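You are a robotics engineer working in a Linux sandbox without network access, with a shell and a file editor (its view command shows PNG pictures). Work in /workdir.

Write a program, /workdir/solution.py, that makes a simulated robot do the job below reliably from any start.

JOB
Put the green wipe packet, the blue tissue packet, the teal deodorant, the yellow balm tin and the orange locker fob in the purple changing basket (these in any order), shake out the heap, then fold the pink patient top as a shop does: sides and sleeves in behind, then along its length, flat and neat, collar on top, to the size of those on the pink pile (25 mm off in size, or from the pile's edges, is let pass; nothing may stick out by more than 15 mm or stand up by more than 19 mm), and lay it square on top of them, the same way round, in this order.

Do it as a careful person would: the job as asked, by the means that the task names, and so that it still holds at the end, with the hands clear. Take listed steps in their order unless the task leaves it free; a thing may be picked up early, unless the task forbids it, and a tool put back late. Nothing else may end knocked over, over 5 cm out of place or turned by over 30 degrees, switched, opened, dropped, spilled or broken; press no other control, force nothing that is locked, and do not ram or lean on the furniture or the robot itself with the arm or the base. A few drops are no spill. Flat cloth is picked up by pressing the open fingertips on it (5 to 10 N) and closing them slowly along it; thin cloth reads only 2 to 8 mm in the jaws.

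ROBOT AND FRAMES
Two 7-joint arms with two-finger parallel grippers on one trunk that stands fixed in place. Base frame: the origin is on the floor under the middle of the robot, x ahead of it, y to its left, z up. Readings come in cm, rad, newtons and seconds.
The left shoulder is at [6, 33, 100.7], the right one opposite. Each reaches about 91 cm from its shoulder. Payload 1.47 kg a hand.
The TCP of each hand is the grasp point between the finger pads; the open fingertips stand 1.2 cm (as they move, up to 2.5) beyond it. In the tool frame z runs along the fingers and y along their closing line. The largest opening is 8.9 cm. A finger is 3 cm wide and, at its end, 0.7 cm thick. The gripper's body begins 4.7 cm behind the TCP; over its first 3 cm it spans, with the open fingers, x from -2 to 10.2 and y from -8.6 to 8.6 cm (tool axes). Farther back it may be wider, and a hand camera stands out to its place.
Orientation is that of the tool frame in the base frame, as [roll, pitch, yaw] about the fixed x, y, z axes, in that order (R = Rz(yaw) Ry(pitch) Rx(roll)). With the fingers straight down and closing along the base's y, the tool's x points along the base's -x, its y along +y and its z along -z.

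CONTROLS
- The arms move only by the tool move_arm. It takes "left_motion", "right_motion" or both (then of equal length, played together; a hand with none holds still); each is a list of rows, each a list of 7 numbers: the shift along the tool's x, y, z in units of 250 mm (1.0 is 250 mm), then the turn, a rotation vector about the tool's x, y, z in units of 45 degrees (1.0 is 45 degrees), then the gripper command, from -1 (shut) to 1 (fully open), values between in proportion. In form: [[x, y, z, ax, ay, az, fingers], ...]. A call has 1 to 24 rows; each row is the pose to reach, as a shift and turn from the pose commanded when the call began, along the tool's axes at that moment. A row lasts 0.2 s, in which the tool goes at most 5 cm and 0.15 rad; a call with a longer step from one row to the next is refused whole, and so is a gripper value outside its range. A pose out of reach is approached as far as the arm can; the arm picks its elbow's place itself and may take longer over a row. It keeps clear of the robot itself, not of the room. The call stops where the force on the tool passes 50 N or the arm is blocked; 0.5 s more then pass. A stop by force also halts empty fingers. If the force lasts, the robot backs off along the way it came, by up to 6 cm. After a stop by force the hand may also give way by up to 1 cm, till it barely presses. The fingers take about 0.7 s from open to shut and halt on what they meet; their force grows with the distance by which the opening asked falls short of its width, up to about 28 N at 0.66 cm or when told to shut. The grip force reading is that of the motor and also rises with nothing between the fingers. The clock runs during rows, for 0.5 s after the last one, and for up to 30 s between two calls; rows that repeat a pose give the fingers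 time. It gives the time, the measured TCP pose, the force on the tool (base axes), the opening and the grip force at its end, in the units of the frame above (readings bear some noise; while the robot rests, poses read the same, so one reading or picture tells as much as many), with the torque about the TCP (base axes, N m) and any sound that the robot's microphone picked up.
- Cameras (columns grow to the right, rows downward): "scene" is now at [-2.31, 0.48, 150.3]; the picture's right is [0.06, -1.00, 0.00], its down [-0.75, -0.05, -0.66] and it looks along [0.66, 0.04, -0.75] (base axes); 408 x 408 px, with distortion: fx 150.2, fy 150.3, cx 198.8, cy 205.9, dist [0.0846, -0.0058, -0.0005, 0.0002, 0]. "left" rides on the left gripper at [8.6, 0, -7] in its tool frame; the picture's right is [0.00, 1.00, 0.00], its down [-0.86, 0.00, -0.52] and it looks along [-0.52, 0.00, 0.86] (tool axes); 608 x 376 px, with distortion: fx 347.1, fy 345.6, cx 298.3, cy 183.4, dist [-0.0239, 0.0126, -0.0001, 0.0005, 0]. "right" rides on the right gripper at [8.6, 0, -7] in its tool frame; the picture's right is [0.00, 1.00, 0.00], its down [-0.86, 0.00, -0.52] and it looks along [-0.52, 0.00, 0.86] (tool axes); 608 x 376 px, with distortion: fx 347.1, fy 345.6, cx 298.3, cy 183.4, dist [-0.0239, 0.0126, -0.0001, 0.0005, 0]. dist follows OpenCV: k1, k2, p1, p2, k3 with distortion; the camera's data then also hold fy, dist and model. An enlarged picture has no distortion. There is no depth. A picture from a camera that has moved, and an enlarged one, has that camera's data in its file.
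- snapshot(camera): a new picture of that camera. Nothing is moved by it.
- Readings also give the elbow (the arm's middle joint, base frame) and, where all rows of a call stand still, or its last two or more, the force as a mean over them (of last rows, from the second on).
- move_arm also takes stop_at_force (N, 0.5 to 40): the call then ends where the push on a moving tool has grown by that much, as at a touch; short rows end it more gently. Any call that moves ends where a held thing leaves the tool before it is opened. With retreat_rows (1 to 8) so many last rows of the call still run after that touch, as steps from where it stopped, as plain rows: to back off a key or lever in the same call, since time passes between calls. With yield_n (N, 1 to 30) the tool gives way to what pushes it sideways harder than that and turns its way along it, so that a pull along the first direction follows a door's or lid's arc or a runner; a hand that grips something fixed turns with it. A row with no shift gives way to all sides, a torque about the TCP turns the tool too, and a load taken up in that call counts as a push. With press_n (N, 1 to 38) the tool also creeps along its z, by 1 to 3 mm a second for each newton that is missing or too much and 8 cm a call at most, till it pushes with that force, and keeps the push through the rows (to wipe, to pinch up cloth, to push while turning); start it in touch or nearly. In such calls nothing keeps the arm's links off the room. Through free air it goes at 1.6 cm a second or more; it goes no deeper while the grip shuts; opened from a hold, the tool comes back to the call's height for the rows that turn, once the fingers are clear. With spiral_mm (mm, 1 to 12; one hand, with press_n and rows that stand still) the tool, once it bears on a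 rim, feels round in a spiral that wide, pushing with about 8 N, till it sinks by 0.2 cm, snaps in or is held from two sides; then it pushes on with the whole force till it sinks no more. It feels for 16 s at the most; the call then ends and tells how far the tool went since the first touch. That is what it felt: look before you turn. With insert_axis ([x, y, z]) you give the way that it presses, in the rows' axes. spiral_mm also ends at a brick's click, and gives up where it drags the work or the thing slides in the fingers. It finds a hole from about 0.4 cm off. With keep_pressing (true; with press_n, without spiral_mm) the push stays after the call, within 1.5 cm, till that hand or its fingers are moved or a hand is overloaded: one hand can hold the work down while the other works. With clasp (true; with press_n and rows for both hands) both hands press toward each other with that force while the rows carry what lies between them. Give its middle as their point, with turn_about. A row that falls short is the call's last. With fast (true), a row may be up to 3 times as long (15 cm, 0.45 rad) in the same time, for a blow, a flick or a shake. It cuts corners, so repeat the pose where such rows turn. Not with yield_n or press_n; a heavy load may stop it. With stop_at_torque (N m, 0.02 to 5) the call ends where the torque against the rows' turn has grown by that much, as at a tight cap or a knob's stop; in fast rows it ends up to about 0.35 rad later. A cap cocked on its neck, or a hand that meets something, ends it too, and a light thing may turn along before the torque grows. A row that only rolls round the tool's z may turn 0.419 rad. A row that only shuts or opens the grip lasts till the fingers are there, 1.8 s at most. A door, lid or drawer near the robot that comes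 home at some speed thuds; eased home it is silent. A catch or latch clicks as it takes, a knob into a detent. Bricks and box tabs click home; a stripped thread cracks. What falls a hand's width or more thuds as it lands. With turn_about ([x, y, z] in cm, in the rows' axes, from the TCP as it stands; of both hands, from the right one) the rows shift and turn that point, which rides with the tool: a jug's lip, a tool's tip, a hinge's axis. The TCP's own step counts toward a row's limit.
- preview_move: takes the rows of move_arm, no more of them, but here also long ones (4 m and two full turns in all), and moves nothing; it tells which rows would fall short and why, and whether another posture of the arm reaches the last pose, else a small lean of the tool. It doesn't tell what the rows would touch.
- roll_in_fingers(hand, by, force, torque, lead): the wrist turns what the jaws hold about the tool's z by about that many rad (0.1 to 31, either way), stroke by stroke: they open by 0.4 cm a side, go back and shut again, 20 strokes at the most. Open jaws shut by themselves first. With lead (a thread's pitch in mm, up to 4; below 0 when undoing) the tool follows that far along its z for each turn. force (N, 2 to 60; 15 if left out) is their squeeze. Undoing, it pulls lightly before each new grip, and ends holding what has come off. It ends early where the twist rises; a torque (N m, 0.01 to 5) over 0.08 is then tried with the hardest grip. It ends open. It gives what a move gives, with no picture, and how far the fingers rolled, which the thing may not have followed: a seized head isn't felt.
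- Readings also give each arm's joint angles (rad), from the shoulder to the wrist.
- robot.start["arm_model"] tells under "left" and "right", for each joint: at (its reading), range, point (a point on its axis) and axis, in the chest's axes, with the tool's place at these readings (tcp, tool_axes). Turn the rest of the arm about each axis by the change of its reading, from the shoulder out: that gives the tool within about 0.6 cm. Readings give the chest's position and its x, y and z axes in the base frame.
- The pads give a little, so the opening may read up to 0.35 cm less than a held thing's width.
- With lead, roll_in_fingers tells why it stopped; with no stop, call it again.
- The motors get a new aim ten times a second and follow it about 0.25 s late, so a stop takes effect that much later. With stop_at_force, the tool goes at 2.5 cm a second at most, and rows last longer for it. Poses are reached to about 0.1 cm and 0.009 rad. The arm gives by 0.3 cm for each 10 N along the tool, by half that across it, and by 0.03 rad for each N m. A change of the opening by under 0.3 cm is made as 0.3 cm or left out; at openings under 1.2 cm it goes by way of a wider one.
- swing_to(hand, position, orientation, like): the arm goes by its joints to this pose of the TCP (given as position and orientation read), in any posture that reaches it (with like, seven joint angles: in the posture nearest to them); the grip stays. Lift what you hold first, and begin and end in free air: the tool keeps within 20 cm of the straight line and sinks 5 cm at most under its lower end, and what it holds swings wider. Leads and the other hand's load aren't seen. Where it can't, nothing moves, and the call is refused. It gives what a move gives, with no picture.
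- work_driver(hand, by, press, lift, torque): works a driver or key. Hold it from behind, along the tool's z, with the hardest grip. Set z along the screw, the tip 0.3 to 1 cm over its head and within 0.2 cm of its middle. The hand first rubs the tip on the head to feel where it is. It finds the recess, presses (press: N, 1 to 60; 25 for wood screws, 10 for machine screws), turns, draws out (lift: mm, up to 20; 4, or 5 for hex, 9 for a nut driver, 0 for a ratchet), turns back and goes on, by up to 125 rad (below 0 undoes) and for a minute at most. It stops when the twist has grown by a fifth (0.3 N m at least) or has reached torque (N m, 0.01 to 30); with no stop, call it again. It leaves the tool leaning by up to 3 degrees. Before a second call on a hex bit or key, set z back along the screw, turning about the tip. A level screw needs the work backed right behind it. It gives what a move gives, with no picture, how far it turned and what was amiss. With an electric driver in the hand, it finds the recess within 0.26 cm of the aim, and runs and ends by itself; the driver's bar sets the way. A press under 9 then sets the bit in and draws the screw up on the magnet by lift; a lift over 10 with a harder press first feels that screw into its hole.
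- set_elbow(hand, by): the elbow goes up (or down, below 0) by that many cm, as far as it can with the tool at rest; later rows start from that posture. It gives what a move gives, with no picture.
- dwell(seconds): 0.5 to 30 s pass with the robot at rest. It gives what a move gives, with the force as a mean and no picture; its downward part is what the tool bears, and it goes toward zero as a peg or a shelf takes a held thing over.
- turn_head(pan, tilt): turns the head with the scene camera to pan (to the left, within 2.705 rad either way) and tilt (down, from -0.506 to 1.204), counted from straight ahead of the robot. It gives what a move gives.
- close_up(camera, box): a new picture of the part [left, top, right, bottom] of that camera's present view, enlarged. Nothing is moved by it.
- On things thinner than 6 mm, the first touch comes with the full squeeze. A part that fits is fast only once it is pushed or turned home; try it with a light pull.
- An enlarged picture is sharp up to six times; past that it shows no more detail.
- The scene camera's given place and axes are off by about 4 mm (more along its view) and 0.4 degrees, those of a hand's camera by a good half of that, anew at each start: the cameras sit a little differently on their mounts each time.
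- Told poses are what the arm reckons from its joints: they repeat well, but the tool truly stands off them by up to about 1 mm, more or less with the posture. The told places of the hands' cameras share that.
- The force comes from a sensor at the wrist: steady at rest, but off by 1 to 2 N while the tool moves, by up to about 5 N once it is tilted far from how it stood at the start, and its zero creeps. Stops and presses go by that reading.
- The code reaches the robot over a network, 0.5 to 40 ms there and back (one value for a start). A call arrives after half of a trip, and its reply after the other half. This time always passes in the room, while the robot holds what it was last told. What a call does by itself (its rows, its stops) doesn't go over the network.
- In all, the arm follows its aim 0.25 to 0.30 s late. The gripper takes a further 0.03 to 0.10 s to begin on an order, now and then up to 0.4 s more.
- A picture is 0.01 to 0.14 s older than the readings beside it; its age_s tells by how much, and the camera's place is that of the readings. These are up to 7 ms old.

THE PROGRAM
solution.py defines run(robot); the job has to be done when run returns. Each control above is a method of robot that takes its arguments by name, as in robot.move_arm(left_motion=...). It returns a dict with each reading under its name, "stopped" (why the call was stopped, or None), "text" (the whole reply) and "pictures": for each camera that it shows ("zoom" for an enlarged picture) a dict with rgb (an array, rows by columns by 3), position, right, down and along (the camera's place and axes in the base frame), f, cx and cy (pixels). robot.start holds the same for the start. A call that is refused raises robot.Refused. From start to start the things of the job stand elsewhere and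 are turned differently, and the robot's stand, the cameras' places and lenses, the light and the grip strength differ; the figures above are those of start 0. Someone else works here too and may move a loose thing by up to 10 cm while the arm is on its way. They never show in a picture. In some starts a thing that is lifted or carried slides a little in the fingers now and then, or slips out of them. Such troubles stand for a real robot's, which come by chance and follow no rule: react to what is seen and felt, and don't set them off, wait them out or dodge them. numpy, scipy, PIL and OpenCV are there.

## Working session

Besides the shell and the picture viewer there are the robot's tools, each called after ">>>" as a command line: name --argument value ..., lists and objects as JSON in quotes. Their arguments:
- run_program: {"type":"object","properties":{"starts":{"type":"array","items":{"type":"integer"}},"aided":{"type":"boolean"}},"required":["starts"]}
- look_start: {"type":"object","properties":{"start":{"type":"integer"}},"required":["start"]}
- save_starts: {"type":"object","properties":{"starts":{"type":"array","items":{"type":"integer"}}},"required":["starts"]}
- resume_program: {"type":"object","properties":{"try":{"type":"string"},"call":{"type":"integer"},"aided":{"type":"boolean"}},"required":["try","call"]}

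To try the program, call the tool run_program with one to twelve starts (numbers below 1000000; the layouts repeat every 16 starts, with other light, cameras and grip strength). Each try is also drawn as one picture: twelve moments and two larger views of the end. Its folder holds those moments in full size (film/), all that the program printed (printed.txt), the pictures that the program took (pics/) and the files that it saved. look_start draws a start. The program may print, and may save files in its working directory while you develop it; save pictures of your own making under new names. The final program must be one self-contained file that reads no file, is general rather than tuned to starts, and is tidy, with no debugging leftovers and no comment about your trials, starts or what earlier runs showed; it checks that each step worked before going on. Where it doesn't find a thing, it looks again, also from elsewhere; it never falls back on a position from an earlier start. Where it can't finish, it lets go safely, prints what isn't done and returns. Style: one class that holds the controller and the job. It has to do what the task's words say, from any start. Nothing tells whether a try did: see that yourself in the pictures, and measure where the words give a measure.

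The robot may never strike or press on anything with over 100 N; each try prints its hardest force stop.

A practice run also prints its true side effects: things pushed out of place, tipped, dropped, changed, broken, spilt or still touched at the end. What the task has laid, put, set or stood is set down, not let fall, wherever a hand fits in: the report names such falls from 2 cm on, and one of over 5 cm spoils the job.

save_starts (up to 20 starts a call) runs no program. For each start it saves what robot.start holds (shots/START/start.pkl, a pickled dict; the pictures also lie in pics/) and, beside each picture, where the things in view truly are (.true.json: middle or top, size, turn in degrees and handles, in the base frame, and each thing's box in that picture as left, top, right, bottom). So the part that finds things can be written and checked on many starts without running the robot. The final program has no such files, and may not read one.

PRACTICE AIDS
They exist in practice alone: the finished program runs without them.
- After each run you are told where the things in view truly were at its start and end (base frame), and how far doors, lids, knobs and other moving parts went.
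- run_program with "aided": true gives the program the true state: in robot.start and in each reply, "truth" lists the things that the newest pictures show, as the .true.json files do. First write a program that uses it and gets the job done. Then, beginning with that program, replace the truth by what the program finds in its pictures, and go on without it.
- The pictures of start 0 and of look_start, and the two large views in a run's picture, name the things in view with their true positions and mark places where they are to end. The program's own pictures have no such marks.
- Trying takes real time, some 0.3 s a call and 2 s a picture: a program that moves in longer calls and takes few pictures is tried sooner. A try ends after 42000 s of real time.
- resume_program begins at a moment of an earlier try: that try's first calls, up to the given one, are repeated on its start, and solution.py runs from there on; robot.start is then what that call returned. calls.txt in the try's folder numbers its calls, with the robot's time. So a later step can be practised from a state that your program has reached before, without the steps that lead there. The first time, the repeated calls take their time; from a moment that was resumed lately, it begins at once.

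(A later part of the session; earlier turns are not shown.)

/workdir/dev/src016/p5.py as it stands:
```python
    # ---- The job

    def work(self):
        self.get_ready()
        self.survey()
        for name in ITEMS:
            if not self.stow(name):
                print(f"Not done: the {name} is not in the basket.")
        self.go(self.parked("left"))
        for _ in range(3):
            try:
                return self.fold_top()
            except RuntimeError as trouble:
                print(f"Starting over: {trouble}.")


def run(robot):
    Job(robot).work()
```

```bash
cd /workdir; wc -l src/*; cat src/constants.txt; cat src/p3.py
```

```text
   11 src/constants.txt
  193 src/p0.py
  191 src/p1.py
  136 src/p2.py
  260 src/p3.py
  246 src/p4.py
   44 src/p5.py
 1081 total
LENGTH, WIDTH = 36.0, 27.6  # of a folded top
BODY, STRIP = 46.5, 25.0  # its width spread out, and with the sides in; lifting it widens that a little
PATIENCE = 1150  # seconds after which nothing is begun anew
COLLAR = (0, 4, 6.3, 7.6, 9.2, 12), (0, 0.35, 1.0, 1.8, 0.35, -0.8)  # its outline, outward from the middle
FINGER = 2.5  # how far the shut fingertips stand beyond the grasp point
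AHEAD, LEFT = np.array([1.0, 0.0]), np.array([0.0, 1.0])
# Rows of (x, z) that throw the top out ahead by its hem, and of (distance past the pile's near edge, height over
# the pile) that swing it out over the pile once it is folded.
FLING = [(62, 139), (74, 139), (62, 138), (53, 137), (52, 137), (53, 139), (65, 134), (76, 128), (75, 139), (80, 130),
         (83, 117), (81, 104), (72, 96), (63, 86)]
SWING = [(4, 40), (-7, 40), (-13, 37), (-1, 36), (12, 34), (17, 39), (17, 27), (16, 15)]

    # ---- Handling cloth

    def tip(self, hand):
        point, turn = self.aim[hand]
        return point + FINGER * turn[:, 2]

    def middle(self):
        return (self.tip("left") + self.tip("right")) / 2

    def span(self):
        return np.linalg.norm(self.tip("left") - self.tip("right"))

    def holds(self, hand):
        return self.jaws[hand] == 0 and self.opening(hand) > 0.08

    def check(self, *hands):
        if not all(map(self.holds, hands)):
            raise RuntimeError("the top is not in the fingers")

    def tray_edge(self, x):
        """How far to the left the pile's tray comes, that far ahead."""
        middle, angle = self.pile[:2]
        return middle[1] + 15.5 / np.cos(angle) + (x - middle[0]) * np.tan(angle)

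    def pinch(self, gape=6.0, **grips):
        """Presses open fingertips on the cloth and closes them along it; a grip is (point under it, orientation)."""
        poses = {}
        for hand, (point, turn) in grips.items():
            poses[hand] = point + 0.9 * UP - 2.3 * turn[:, 2] + 1.5 * np.clip(4 * turn[2, 0], -1, 1) * turn[:, 0], turn
        if self.go({hand: (point - 3 * axes[:, 2] + 4 * UP, axes, gape) for hand, (point, axes) in poses.items()}, poses):
            down = -sum(turn[2] for _, turn in poses.values())
            self.play({hand: [(*pose, jaws) for jaws in (gape, *np.linspace(gape, 1.5, 7), 0)] for hand, pose in poses.items()},
                      press_n=7, insert_axis=(down / np.linalg.norm(down)).tolist())
            self.go(self.shifted(1.5 * UP, *poses))
        print('pinch', {hand: (grips[hand][0].round(1).tolist(), self.opening(hand)) for hand in grips})  #D

    def letting_go(self, *hands, jaws=4.0, back=7.0):
        """Legs that open the fingers and draw them back."""
        return ({hand: (self.place(hand), None, jaws) for hand in hands},
                {hand: (self.place(hand) - back * self.aim[hand][1][:, 2] + 2 * UP, None) for hand in hands})

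    def aside(self, *hands):
        """A leg that takes empty hands out of the head's view, ready to come back."""
        return {hand: self.at(hand, (52, self.tray_edge(70) + 22 + 40 * SIDE[hand], 104), 6.0, least=10)[hand] for hand in hands}

    def pinch_tips(self, inset, **tips):
        """Pinches the parts of the cloth that stick out farthest; a tip is (the way it points, about where, how near)."""
        for attempt in range(3):
            ys = [near[1] for _, near, _ in tips.values()]
            spots = self.spread((50.5, 96), (min(ys) - 24, max(ys) + 24))
            spots = spots[~self.within(spots, self.pile, LENGTH + 10, WIDTH + 9) & ~self.within(spots, self.basket, 22, 27)]
            points = {}
            for hand, (way, near, within) in tips.items():
                own = spots[np.linalg.norm(spots - SHOULDER[hand][:2], axis=1) < 84]
                if len(own) < 100:
                    raise RuntimeError("the top lies out of reach")
                reach = own @ self.way(way)[:2] - 3 * np.maximum(np.linalg.norm(own - near, axis=1) - within, 0)
                end = own[np.argmin(np.linalg.norm(own - own[reach > reach.max() - 0.6].mean(0), axis=1))]
                points[hand] = np.append(own[np.linalg.norm(own - end, axis=1) < inset + 2 * attempt].mean(0), TABLE)
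                print('tip', hand, near, end)  #D
            lean = max(self.lean(hand, point + 3 * UP, 10, 61) for hand, point in points.items())
            self.pinch(**{hand: (point, self.tool(self.bearing(hand, point), lean)) for hand, point in points.items()})
            tips = {hand: tip for hand, tip in tips.items() if not self.holds(hand)}
            if not tips:
                return
            self.go(*self.letting_go(*tips), self.aside(*tips))
            self.straighten(*tips, beyond=0.4)
        raise RuntimeError("the top could not be pinched")

    def shake(self, *hands, rest=7):
        lifts = [-7, 0] * 3 + [0] * rest
        self.play({hand: [(self.place(hand) + lift * UP, self.aim[hand][1], 0.0) for lift in lifts] for hand in hands}, fast=True)
        self.check(*hands)

    def hanging(self, *hands):
        """The top's outline as it hangs, from right to left: each y and how far it hangs below the fingertips there."""
        tips = np.array([self.tip(hand) for hand in hands])
        x, _, z = tips.mean(0)
        y, drop = np.meshgrid(np.arange(tips[:, 1].min() - 20, tips[:, 1].max() + 20, 0.5), np.arange(0, z - TABLE + 4, 0.5), indexing="ij")
        grid = np.dstack([np.full_like(y, x), y, z - drop])
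        depths = (self.cloth(self.zoom(grid[::10, ::10]), grid) * drop).max(1)
        print('outline', hands, round(self.span(), 1), depths[2::6].round().astype(int))  #D
        return y[:, 0], depths

    def apart(self, span, x, y, z, least=30):
        """A leg that holds the hands side by side."""
        return {hand: self.at(hand, (x, y + side * span / 2, z), least=least)[hand] for hand, side in SIDE.items()}

    def part(self, by):
        """Moves the hands, which stand side by side, that much farther apart."""
        self.go({hand: (self.place(hand) + (0, side * by / 2, 0), None) for hand, side in SIDE.items()})
        self.check(*SIDE)

    def stretch(self, most, step, pull):
        """Parts the hands until the cloth between them is taut, with about that pull."""
        slack = self.force("right")[1] - self.force("left")[1]
        while self.span() < most:
            self.part(step)
            felt = (self.force("right")[1] - self.force("left")[1] - slack) / 2
            print('stretch', round(self.span(), 1), round(felt, 1))  #D
            if felt > 1.1:
                if abs(pull - felt) > 0.5:
                    self.part(np.clip((pull - felt) / 1.3, -0.8 * step, 1.0))
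                return

    # ---- Shaking the heap out

    def hang(self, hand):
        """Lifts the top by one hand, the other letting go, shakes it and gives its length."""
        other, side = OTHER[hand], SIDE[hand]
        y = 12 if hand == "right" else self.tray_edge(70) + 15
        if self.holds(other):
            self.go({**self.at(hand, (70, y + 8 * side, 118), least=30), **self.at(other, (74, y - 22 * side, 108), least=30)})
            self.grip(**{other: WIDE})
        else:
            self.go(self.at(hand, (70, y, 110), least=30))
        self.go({**self.at(hand, (63, y, 149)), **self.parked(other)})
        self.straighten(other)
        self.shake(hand)
        return self.hanging(hand)[1].max()

    def hand_over(self, hand, length):
        """Trails the lowest tip on the table and pinches it with the other hand."""
        heading = 37 if hand == "left" else -45
        start = np.array([66.5, self.place(hand)[1], min(TABLE + length + 2, 149)])
        self.go(self.at(hand, start, limit=63), self.at(hand, start + 21 * self.way(heading) - 18 * UP, limit=63), step=3.5)
        self.check(hand)
        self.pinch_tips(4, **{OTHER[hand]: (heading + 180, (start + 3 * self.way(heading))[:2], 14)})

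    def take_heap(self):
        """Gets some part of the top into one hand, unless one holds it already; tells which."""
        hand = max(SIDE, key=self.holds)
        free = [OTHER[hand]] if self.holds(hand) else list(SIDE)
        self.go(*self.letting_go(*free), self.parked(*free))
        self.straighten(*free, beyond=0.3)
        if self.holds(hand):
            return hand
        try:
            spots = self.spread((48, 112), (-50, 75), pitch=0.4)
        except RuntimeError:
            return self.take_from_pile()
        middle = spots.mean(0)
        print('heap', middle, len(spots) * 0.16)  #D
        if len(spots) * 0.4 ** 2 < 150 or self.within(middle, self.pile, LENGTH + 16, WIDTH + 16):
            return self.take_from_pile()
        hand = "left" if middle[1] > self.pile[0][1] + 20 else "right"
        self.pinch_tips(4, **{hand: (180 - 37 * SIDE[hand], middle, 18)})
        return hand

    def take_from_pile(self):
        """Pinches what lies loose on the pile and draws it off over the table."""
        for offset in ((-12, 8), (0, 0), (-12, -8), (10, 0)):
            point = self.on_pile((*offset, PILE_TOP))
            self.pinch(right=(point, self.outward("right", point + 3 * UP, 10, 61)))
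            if self.holds("right"):
                self.go(self.shifted(30 * UP, "right"))
                return "right"
            self.go(*self.letting_go("right"))
        raise RuntimeError("the top is nowhere within reach")

    def hold_up(self, span):
        """Holds the top up taut between the hands, shakes it and gives its outline."""
        y = self.tray_edge(60) + 26
        self.go(self.apart(min(span, max(self.span(), 30)), 70, y, 112), self.apart(span, 62, y, 142, least=60))
        self.stretch(82, 2.8, 0.8)
        self.shake(*SIDE)
        return self.hanging(*SIDE)

    def find_sleeve(self, ys, depths):
        """The hand beside which a sleeve hangs, and whether it hangs free, as it does when the other hand has the other one."""
        offsets = ys - self.middle()[1]
        lowest = np.maximum(depths[:-8], depths[8:]) > depths.max() - 6
        steps = (depths[:-8] - depths[8:]) * np.sign(offsets[4:-4]) * lowest  # a free sleeve makes a step in the outline

        def bulge(hand):
            inward = self.span() / 2 - SIDE[hand] * offsets
            chord = np.maximum(inward + 2, 0) * depths[np.argmin(abs(inward - 16))] / 18
            return (depths - chord)[abs(inward - 5) < 11].max()

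        print('notch', self.span(), steps.max(), [bulge(hand) for hand in SIDE])  #D
        if steps.max() < 13:
            return max(SIDE, key=bulge), False
        return "left" if offsets[steps.argmax() + 4] > 0 else "right", True

    def take_sleeve(self, mover, ys, depths):
        """Lays down the sleeve that hangs beside that hand, and moves the hand to its tip."""
        offsets, span, keeper, side = ys - self.middle()[1], self.span(), OTHER[mover], SIDE[mover]
        best = np.argmax((depths + 0.8 * side * offsets) * (depths > 15))
        goal = np.array([70, self.tray_edge(70) + 24 + 0.35 * offsets[best]])
        beyond = max(span / 2 - side * offsets[best], 0)
        tilt = min(3 * (depths.max() - depths[best]), 32)  # keeps the rest of the top up while the sleeve comes down
        y, z, gap = goal[1] + side * beyond, TABLE + depths[best] + 3, span - tilt / 3 - 4
        low, inward = max(z - 17, 89), y - 0.55 * side * beyond
        paths = {mover: ((66, y, z), (84, y, low), (87, inward, 82)),
                 keeper: ((66 + tilt / 3, y - side * gap, z + tilt), (84, y - side * gap, low + tilt / 2),
                          (84, inward - side * (span - 16), 90))}
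        self.go(*[{hand: self.at(hand, path[leg], least=30)[hand] for hand, path in paths.items()} for leg in range(3)], step=3.5)
        self.go(*self.letting_go(mover), self.aside(mover))
        self.check(keeper)
        self.straighten(mover)
        self.pinch_tips(4, **{mover: (180 - 25 * side, goal, 11)})

    def flip(self, ys, depths):
        """Lays the hanging top down and takes it by the two corners of its lower end; gives a safe span."""
        y, z = self.tray_edge(70) + 27, TABLE + depths.max() + 3
        span, above = self.place("left")[1] - self.place("right")[1], y + self.middle()[1] - ys[depths > depths.max() - 9].mean()
        self.go(self.apart(span - 1.5, 66, above, z), self.apart(span - 4, 84, above, z - 17), self.apart(44, 85, y, 86), step=3.5)
        self.go(*self.letting_go(*SIDE, jaws=6.0), self.apart(64, 62, y, 106, least=10))
        self.straighten(*SIDE, beyond=0.3)
        self.pinch_tips(5.5, **{hand: (180 - 45 * side, np.array([69, y + 20 * side]), 13) for hand, side in SIDE.items()})
        return self.span() - 3

    def hangs_open(self, depths, length, evenness):
        """Whether the top hangs at its full width and at least that length, with a lower edge that even."""
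        width, low = np.sum(depths > depths.max() - 25) / 2, np.sum(depths > depths.max() - 9) / 2
        print('hold -', round(self.span(), 1), round(low / width, 2), width, depths.max())  #D
        return abs(width - BODY - 0.5) < 6.5 and depths.max() > length and low > evenness * width

    def take_hem(self):
        """Passes the top between the hands by its lowest tips: a diagonal, both sleeves, then both corners of the hem.

        Gives how far it then hangs below the fingers.
        """
        hand, loose = self.take_heap(), False
        while self.reply["time"] < PATIENCE:
            length = self.hang(hand)
            self.hand_over(hand, length)
            hand, span = OTHER[hand], min(length - 12, 56)
            for moves in range(4 if loose and length > 58 else 0):
                outline = self.hold_up(span)
                if self.hangs_open(outline[1], 40, 0.9) and self.span() > 53:
                    _, depths = self.hold_up(self.flip(*outline))
                    if self.hangs_open(depths, 50, 0.62) and 32 < self.span() < 48:
                        return depths.max()
                    break
                mover, free = self.find_sleeve(*outline)
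                if self.span() < 55 or moves == 3 or (moves and not free):
                    break
                self.take_sleeve(mover, *outline)
                hand, span = OTHER[mover] if free else mover, 44
            loose = True
        raise RuntimeError("the hem's corners were not found")

    def lay_out(self, length):
        """Throws the top, which hangs that long, out flat on the table, neck ahead, and draws its hem to the near edge."""
        span, y = self.place("left")[1] - self.place("right")[1] - 0.5, self.tray_edge(60) + 25
        for lift in np.clip(length - np.array([55, 52, 50]), 0, 8):  # the collar must swing clear of the table
            legs = [self.apart(span, x, y, z + lift, np.interp(z, (86, 112), (10, 62)) + 2 * lift) for x, z in FLING]
            self.go(legs[0], rest=2)
            self.straighten(*SIDE, beyond=0.5)
            self.go(*legs[1:], step=14.8)
            self.go(self.apart(span, 53, self.pile[0][1] + 15.8 + span / 2, 82, least=20), step=3)
            self.check(*SIDE)
            spots = self.spread((54, 128), (y - 39, y + 35), pitch=0.4)
            neck = np.percentile(spots[abs(spots[:, 1] - np.median(spots[:, 1])) < 12, 0], 99.5)
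            print('laid out', neck, len(spots) * 0.16, [np.sum(abs(spots[:, 0] - x) < 2) * 0.04 for x in range(60, 112, 8)])  #D
            if neck > 105.5:
                return
        raise RuntimeError("the top does not lie flat")
```

```bash
cd /workdir; cat src/p4.py; cat src/p5.py
```

```text
    # ---- Folding

    def look_at_cloth(self, hand, spot, height=102):
        """A picture from above the spot, and the spots round it that the top covers."""
        picture = self.look_down(hand, spot, height)
        return picture, self.spread((spot[0] - 22, spot[0] + 22), (spot[1] - 30, spot[1] + 30), picture, 0.2)

    def look_at_neck(self, spot, guess, heading, height=102):
        """The neck near the guess, whether the front is up, and the spots that the top covers."""
        picture, spots = self.look_at_cloth("left", spot, height)
        neck = self.find_neck(spots, guess, heading)
        front = self.neckline(picture, neck, TABLE + 0.5)
        print('neck', neck, 'front', front)  #D
        if neck[2] > 0.28 and front < 0.7:
            raise RuntimeError("the collar is not where it should be")
        return neck, front > 0.55, spots

    def pinch_folds(self, heading, gape=6.0, **grips):
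        """Pinches up front and back in ridges along the heading; a grip is (point, lean, shift for another try)."""
        for attempt, thickness in enumerate((0.3, 0.3, 0.1)):
            self.pinch(gape, **{hand: (np.add(point, attempt * np.append(shift, 0)), self.tool(heading, lean))
                                for hand, (point, lean, shift) in grips.items()})
            grips = {hand: grip for hand, grip in grips.items() if not self.holds(hand) or self.opening(hand) < thickness}
            if not grips:
                return
            self.go(*self.letting_go(*grips, jaws=gape, back=3))
        raise RuntimeError("the top could not be pinched")

    def holding(self, hand, point, heading, least=10.0):
        """The pose that has the fingertips at the point and the fold between them along the heading."""
        turn = self.outward(hand, point - FINGER * self.outward(hand, point, least)[:, 2], least, 63, ridge=heading)
        return point - FINGER * turn[:, 2], turn

    def line(self, x, y, z, heading, least=0.0):
        """A leg that brings the middle of the fold between the hands there, the fold along the heading."""
        return {hand: self.holding(hand, (x, y, z) + along * self.way(heading), heading, least) for hand, along in self.fold.items()}

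    def note_fold(self, front):
        self.fold = {front: self.span() / 2, OTHER[front]: -self.span() / 2}

    def shoulder(self, neck):
        """Where the fold of the side to the right of the neck is taken."""
        return np.append(neck[0] + self.turned(neck[1]) @ (-4.9, -STRIP / 2), TABLE)

    def take_side(self):
        """Takes the fold of the right side at the hem and the shoulder; tells if the top lies face up."""
        y = self.tip("right")[1] - 1 + (BODY - STRIP) / 2
        self.go(*self.letting_go("right"), self.shifted((0, -4, -2), "left"))
        picture, spots = self.look_at_cloth("right", (58, y + 3), 96)
        x, flap = max(self.edge(spots, np.array([60, y]), -AHEAD)[0] + 3, 51), (BODY - STRIP) / 2 + 1
        bare = ~self.shows(picture, self.level_grid((x, x + 2), (y - flap, y), TABLE + 0.6, 0.2), "pink")
        print('bare', flap * bare.mean())  #D
        self.pinch_folds(0, right=((x, y + min(flap * bare.mean(), 4), TABLE), 0, 1.5 * AHEAD))
        shift = np.array([28 - self.place("right")[0], 9, 0])
        self.go(self.shifted(4 * UP, "right"),
                {"right": (self.place("right") + shift + 6 * UP, None), "left": (self.place("left") + shift, self.tool(20, -25))}, step=3)
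        self.check("right")
        self.go(*self.letting_go("left"), self.at("left", (46, 40, 104), least=10))
        self.straighten("left")
        guess = np.array([81, self.tip("right")[1] + STRIP / 2 - 3])
        neck, face_up, _ = self.look_at_neck(guess - (2, 0), guess, 0)
        shoulder = self.shoulder(neck)
        self.pinch_folds(0, left=(shoulder, self.lean("left", shoulder + 3 * UP, 15, 61) + 3, -1.5 * AHEAD))
        return face_up

    def turn_side(self, y):
        """Lifts the top by the fold of its side and turns that to lie from right to left, the shoulder left."""
        self.note_fold("left")
        start, legs = self.middle(), []
        for heading, z in ((0, 90), (15, 106), (35, 118), (60, 123), (90, 124)):
            part = heading / 90
            legs.append(self.line(start[0] + (72 - start[0]) * part ** 2, start[1] + (y - start[1]) * part, z, heading, 30 * part))
        self.go(*legs)
        self.hang_side()

    def hang_side(self):
        self.check(*SIDE)
        self.stretch(63, 1.6, 2.3)
        self.note_fold("left")
        self.shake(*SIDE)

    def lying(self, xs, y, over):
        """A leg that holds the side's fold that far over the table at the shoulder, and over the pile at the hem."""
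        return {hand: self.holding(hand, np.array([x, y + self.fold[hand], floor + over]), 90)
                for hand, x, floor in zip(SIDE, xs, (TABLE, PILE_TOP))}

    def turn_over(self):
        """Lays the top down toward the robot, which turns it face up, and takes the fold of its other side."""
        ys, depths = self.hanging(*SIDE)
        inset = np.clip(ys[np.argmax(depths > STRIP - 3)] - self.tip("right")[1] + 4, 1.5, 9)  # the hem may hang askew
        y = self.tray_edge(74) - 10 + self.fold["left"]
        self.go(self.line(84, y, 122, 90), self.line(85, y, 112, 90), self.lying((50.5, 48.5), y, 1.7), step=3.5)
        self.part(-1.5)
        guess, hem = self.tip("left")[:2] + (13, 5), self.tip("right")[:2] + (STRIP - 2, inset)
        self.go(*self.letting_go(*SIDE, back=12), self.aside(*SIDE))
        self.straighten(*SIDE, beyond=0.3)
        neck = self.look_at_neck(guess + (4, -4), guess, 90, 105)[0]
        self.pinch_folds(90, left=(self.shoulder(neck), 0, -1.5 * LEFT), right=((*hem, PILE_TOP), 0, 2 * LEFT))
        self.note_fold("left")
        self.go(self.line(72, y + 2, 92, 90), self.line(72, y + 4, 124, 90))
        self.hang_side()

    def fold_sides(self):
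        """Lays the hanging top down so that both sides and sleeves end under it; gives where its length is to be folded."""
        crease = max(self.tray_edge(56), self.tray_edge(76)) + 8.5
        y = crease + LENGTH - 5.5 - self.fold["left"]
        self.go(self.line(76, y, 124, 90), self.line(74, y, TABLE + 45, 90), self.line(43, y, TABLE + 26, 90, 10),
                self.line(55, y, TABLE + 24, 90, 10), self.lying((72.5, 74), y, 2.5), step=3.5)
        for _ in range(3):  # drawing the upper fold away rolls the lower one after it by half as much
            self.check(*SIDE)
            spots = self.spread((46, 72), (crease - 4, crease + 32))
            lacks = []
            for station in (crease + 26, crease + 1):
                far = np.interp(station, *np.array([self.tip("right"), self.tip("left")]).T[1::-1]) + 1.8
                lacks.append(STRIP - far + self.edge(spots, np.array([70, station]), -AHEAD)[0])
            print('lacks', lacks)  #D
            pulls = {"left": lacks[0] - 1.1, "right": 1.5 * lacks[1] - 0.5 * lacks[0] - 1.0}
            if max(pulls.values()) < 0.6:
                break
            self.go({hand: self.holding(hand, self.tip(hand) + (min(max(1.8 * pull, 0), 82 - self.tip(hand)[0]), 0, 0), 90)
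                     for hand, pull in pulls.items()}, step=2)
        self.go({hand: (self.place(hand) - (0, 0.8 * side, 0.8), None) for hand, side in SIDE.items()})
        self.go(*self.letting_go(*SIDE, jaws=3.0, back=10), self.aside(*SIDE))
        return crease

    def find_crease(self, about):
        """Checks the folded strip; gives the middle, heading and length of the crease that folds it to the pile's size."""
        self.straighten(*SIDE, beyond=0.3)
        _, face_up, spots = self.look_at_neck((68, about + 17), np.array([68, about + LENGTH - 2]), 90, 110)
        y = np.percentile(spots[:, 1], 99.8) - LENGTH + 0.9
        stations = np.arange(2, 31, 4)
        near, far = np.array([[self.edge(spots, np.array([68, y + along]), way)[0] for along in stations] for way in (-AHEAD, AHEAD)])
        slope, x = np.polyfit(stations, (near + far) / 2, 1)
        print('strip', y, near, far, far - near, slope, face_up)  #D
        if not face_up or abs(far - near - STRIP - 0.8).max() > 2.2:
            raise RuntimeError("the sides are not folded in neatly")
        return np.array([x, y, TABLE]), -np.degrees(np.arctan(slope)), np.mean((far - near)[:2])

    def take_crease(self, middle, heading, length):
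        """Pinches the crease through both of the strip's flaps and peels it off the table."""
        (x, y, _), reach = middle, (length / 2 - 6.3) * self.way(heading)
        self.go(self.at("left", (48, y + 16, 96), least=20))
        lean = self.lean("right", middle + reach + 3 * UP, 12, 62.5)
        self.slant = {"left": max(lean + 18, 36), "right": lean}  # the left hand ducks under the right arm
        self.pinch_folds(heading, 7.5, left=(middle - reach, self.slant["left"], AHEAD), right=(middle + reach, lean, -AHEAD))
        self.note_fold("right")
        self.fold = {hand: along + 0.25 * np.sign(along) for hand, along in self.fold.items()}
        self.go(self.crease_at(x, y + 4, TABLE + 7, heading), self.crease_at(x - 2, y + 14, TABLE + 22, -10),
                self.crease_at(x - 5, y + 17, TABLE + 38, -35), step=3)
        self.check(*SIDE)
        self.zoom([(x, y - 10, 120), (x, y + 45, TABLE)])  #D

    def crease_at(self, x, y, z, heading, least=0):
        """A leg that brings the crease's middle there. The hands only pitch about the crease, as far as their reach asks."""
        leg = {}
        for hand, along in self.fold.items():
            for pitch in range(least, 76):
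                turn = Rotation.from_euler("ZX", [heading, pitch], degrees=True).as_matrix() @ self.tool(0, self.slant[hand])
                point = (x, y, z) + along * self.way(heading) - FINGER * turn[:, 2]
                leg[hand] = point, turn
                if self.wrist_distance(hand, point, turn) < 63.3:
                    break
        return leg

    def over_pile(self, ahead, height):
        """A leg that holds the crease square to the pile, that far past its near edge and that high over it."""
        return self.crease_at(*self.on_pile((ahead - LENGTH / 2, -0.6, PILE_TOP + height)), np.degrees(self.pile[1]) - 90, 20)

    def collar_is_home(self):
        """Whether the head sees the neck of the top lying as far ahead as it should on the pile."""
        picture = self.zoom(self.on_pile([(-22, -20, TABLE), (26, 20, TABLE), (-22, 20, TABLE), (26, -20, TABLE)]))
        neck = 10 + 0.1 * self.shows(picture, self.on_pile(self.level_grid((10, 26), (-3, 3), PILE_TOP, 0.1)), "pink").sum(0).mean()
        print('landed', neck)  #D
        return neck > 16.2

    def lay_on_pile(self):
        """Swings the hanging top out past the pile's far edge, and draws it back until its crease meets the near one."""
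        spare = 1.2 * (REACH + 0.5 - np.linalg.norm(self.over_pile(*max(SWING))["left"][0] - SHOULDER["left"]))
        for farther in np.minimum((0, 2.5, 4), spare):
            self.go(self.over_pile(SWING[0][0] + farther, SWING[0][1]), rest=3, step=3.5)
            self.straighten(*SIDE, beyond=0.3)
            self.go(*[self.over_pile(ahead + farther, height) for ahead, height in SWING[1:]], step=14.8)
            self.zoom([(*self.pile[0] - 26, TABLE), (*self.pile[0] + 26, TABLE)])  #D
            self.go(self.over_pile(7, 9), self.over_pile(3.3, 2.3), step=2.5)
            self.check(*SIDE)
            if self.collar_is_home():
                break
        self.go(*self.letting_go(*SIDE, jaws=3.0, back=4))
        self.go(self.shifted(16 * UP, *SIDE), self.aside(*SIDE))
        self.straighten(*SIDE, beyond=0.3)

    def pat(self):
        """Pats the folds along both sides and the crease flat."""
        def touch(spot, height):
            tip = self.on_pile((*spot, PILE_TOP + height))
            turn = self.tool(np.degrees(self.pile[1]), self.lean("right", self.on_pile((*spot, PILE_TOP + 8)), 0, 62.5))
            return {"right": (tip - FINGER * turn[:, 2], turn, 2.0)}

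        spots = [(along, side * (12 + along / 40)) for side in (1, -1) for along in (6, 1.5, -3, -7.5, -12, -16)]
        for spot in spots + [(-16.2, across) for across in (-6, 0, 6)]:
            if not self.go(*[touch(spot, height) for height in (5.3, 2, 0.6, 0.6, 5.3)]):
                self.go(touch(spot, 5.3))

    def grain(self, picture, height, blur):
        """How much lighter than its surroundings each spot of the top on the pile is, if it lies that high over the pile."""
        grid = self.on_pile(self.level_grid((-15, 13), (-11, 11), PILE_TOP + height, 0.15))
        light = np.nan_to_num(self.sample(picture, grid)[..., 2])
        return light - cv2.GaussianBlur(light, (0, 0), blur)

    def lies_flat(self, *pictures):
        """Whether the top shows no shadow of a pleat, and no lump where its weave is matched between two pictures."""
        shadow = -np.percentile(cv2.GaussianBlur(self.grain(pictures[0], 2, 9), (0, 0), 2), 1)
        heights, matches = np.arange(0, 6, 0.15), []
        for height in heights:
            one, other = (np.clip(self.grain(picture, height, 4), -0.08, 0.08) for picture in pictures)
            both, first, second = (cv2.GaussianBlur(product, (0, 0), 6) for product in (one * other, one ** 2, other ** 2))
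            matches.append(both / np.sqrt(first * second + 1e-12))
        surface = heights[np.argmax(matches, 0)]
        lump = np.mean((surface > np.median(surface) + 1.8) & (np.max(matches, 0) > 0.55))
        print('flat', shadow, lump, np.percentile(surface, [50, 98, 99.5]))  #D
        return shadow < 0.13 and lump < 0.015

    def lies_square(self):
        """Whether the top lies on the pile face up, flat, and of its size within its edges."""
        picture = self.look_down("right", self.pile[0], 120)
        self.go(self.shifted((0, -12, 0), "right"))
        flat = self.lies_flat(picture, self.snapshot("right"))
        front = self.neckline(picture, (self.on_pile((16.5, 0)), self.pile[1]), PILE_TOP + 1)
        local = self.level_grid((-30, 30), (-26, 26), PILE_TOP + 1, 0.2)
        parts = self.patches(self.shows(picture, self.on_pile(local), "pink"))
        spots, size = local[parts[0]][:, :2], np.array([LENGTH, WIDTH])
        print('stack', spots.min(0), spots.max(0), front)  #D
        return flat and front > 0.55 and (abs(spots) < size / 2 + 3.2).all() and (np.ptp(spots, axis=0) < size + 4).all()

    def fold_top(self):
        self.lay_out(self.take_hem())
        face_up = self.take_side()
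        self.turn_side(self.tray_edge(70) + 14)
        if not face_up:
            self.turn_over()
        self.take_crease(*self.find_crease(self.fold_sides()))
        self.lay_on_pile()
        self.pat()
        if not self.lies_square():
            raise RuntimeError("the top does not lie square on the pile")

    # ---- The job

    def stack_top(self):
        """Folds the top onto the pile, starting over after a mishap; tells if that worked."""
        for _ in range(10):
            try:
                self.fold_top()
                return True
            except (RuntimeError, self.robot.Refused) as trouble:
                print(f"Mishap: {trouble}.")
                if self.reply["time"] > PATIENCE:
                    break
        return False

    def clear_hands(self):
        """Lays down what the hands still hold and takes them away."""
        holding = [hand for hand in SIDE if self.holds(hand)]
        if holding:
            legs = self.apart(min(self.span(), 30), 72, self.tray_edge(70) + 25, TABLE + 7)
            self.go({hand: legs[hand] for hand in holding}, step=3.5)
            self.go(*self.letting_go(*holding))
        self.go(self.parked(*SIDE))

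    def work(self):
        missing, stacked = list(ITEMS), False
        try:
            self.get_ready()
            self.survey()
            missing = self.fill_basket()
            self.go(self.parked("left"))
            self.survey()
            stacked = self.stack_top()
        except (LookupError, self.robot.Refused) as trouble:
            print(f"Stopped: {trouble}.")
        self.clear_hands()
        for name in missing:
            print(f"Not done: the {name} is not in the basket.")
        if not stacked:
            print("Not done: the top is not folded on the pile.")


def run(robot):
    Job(robot).work()
```

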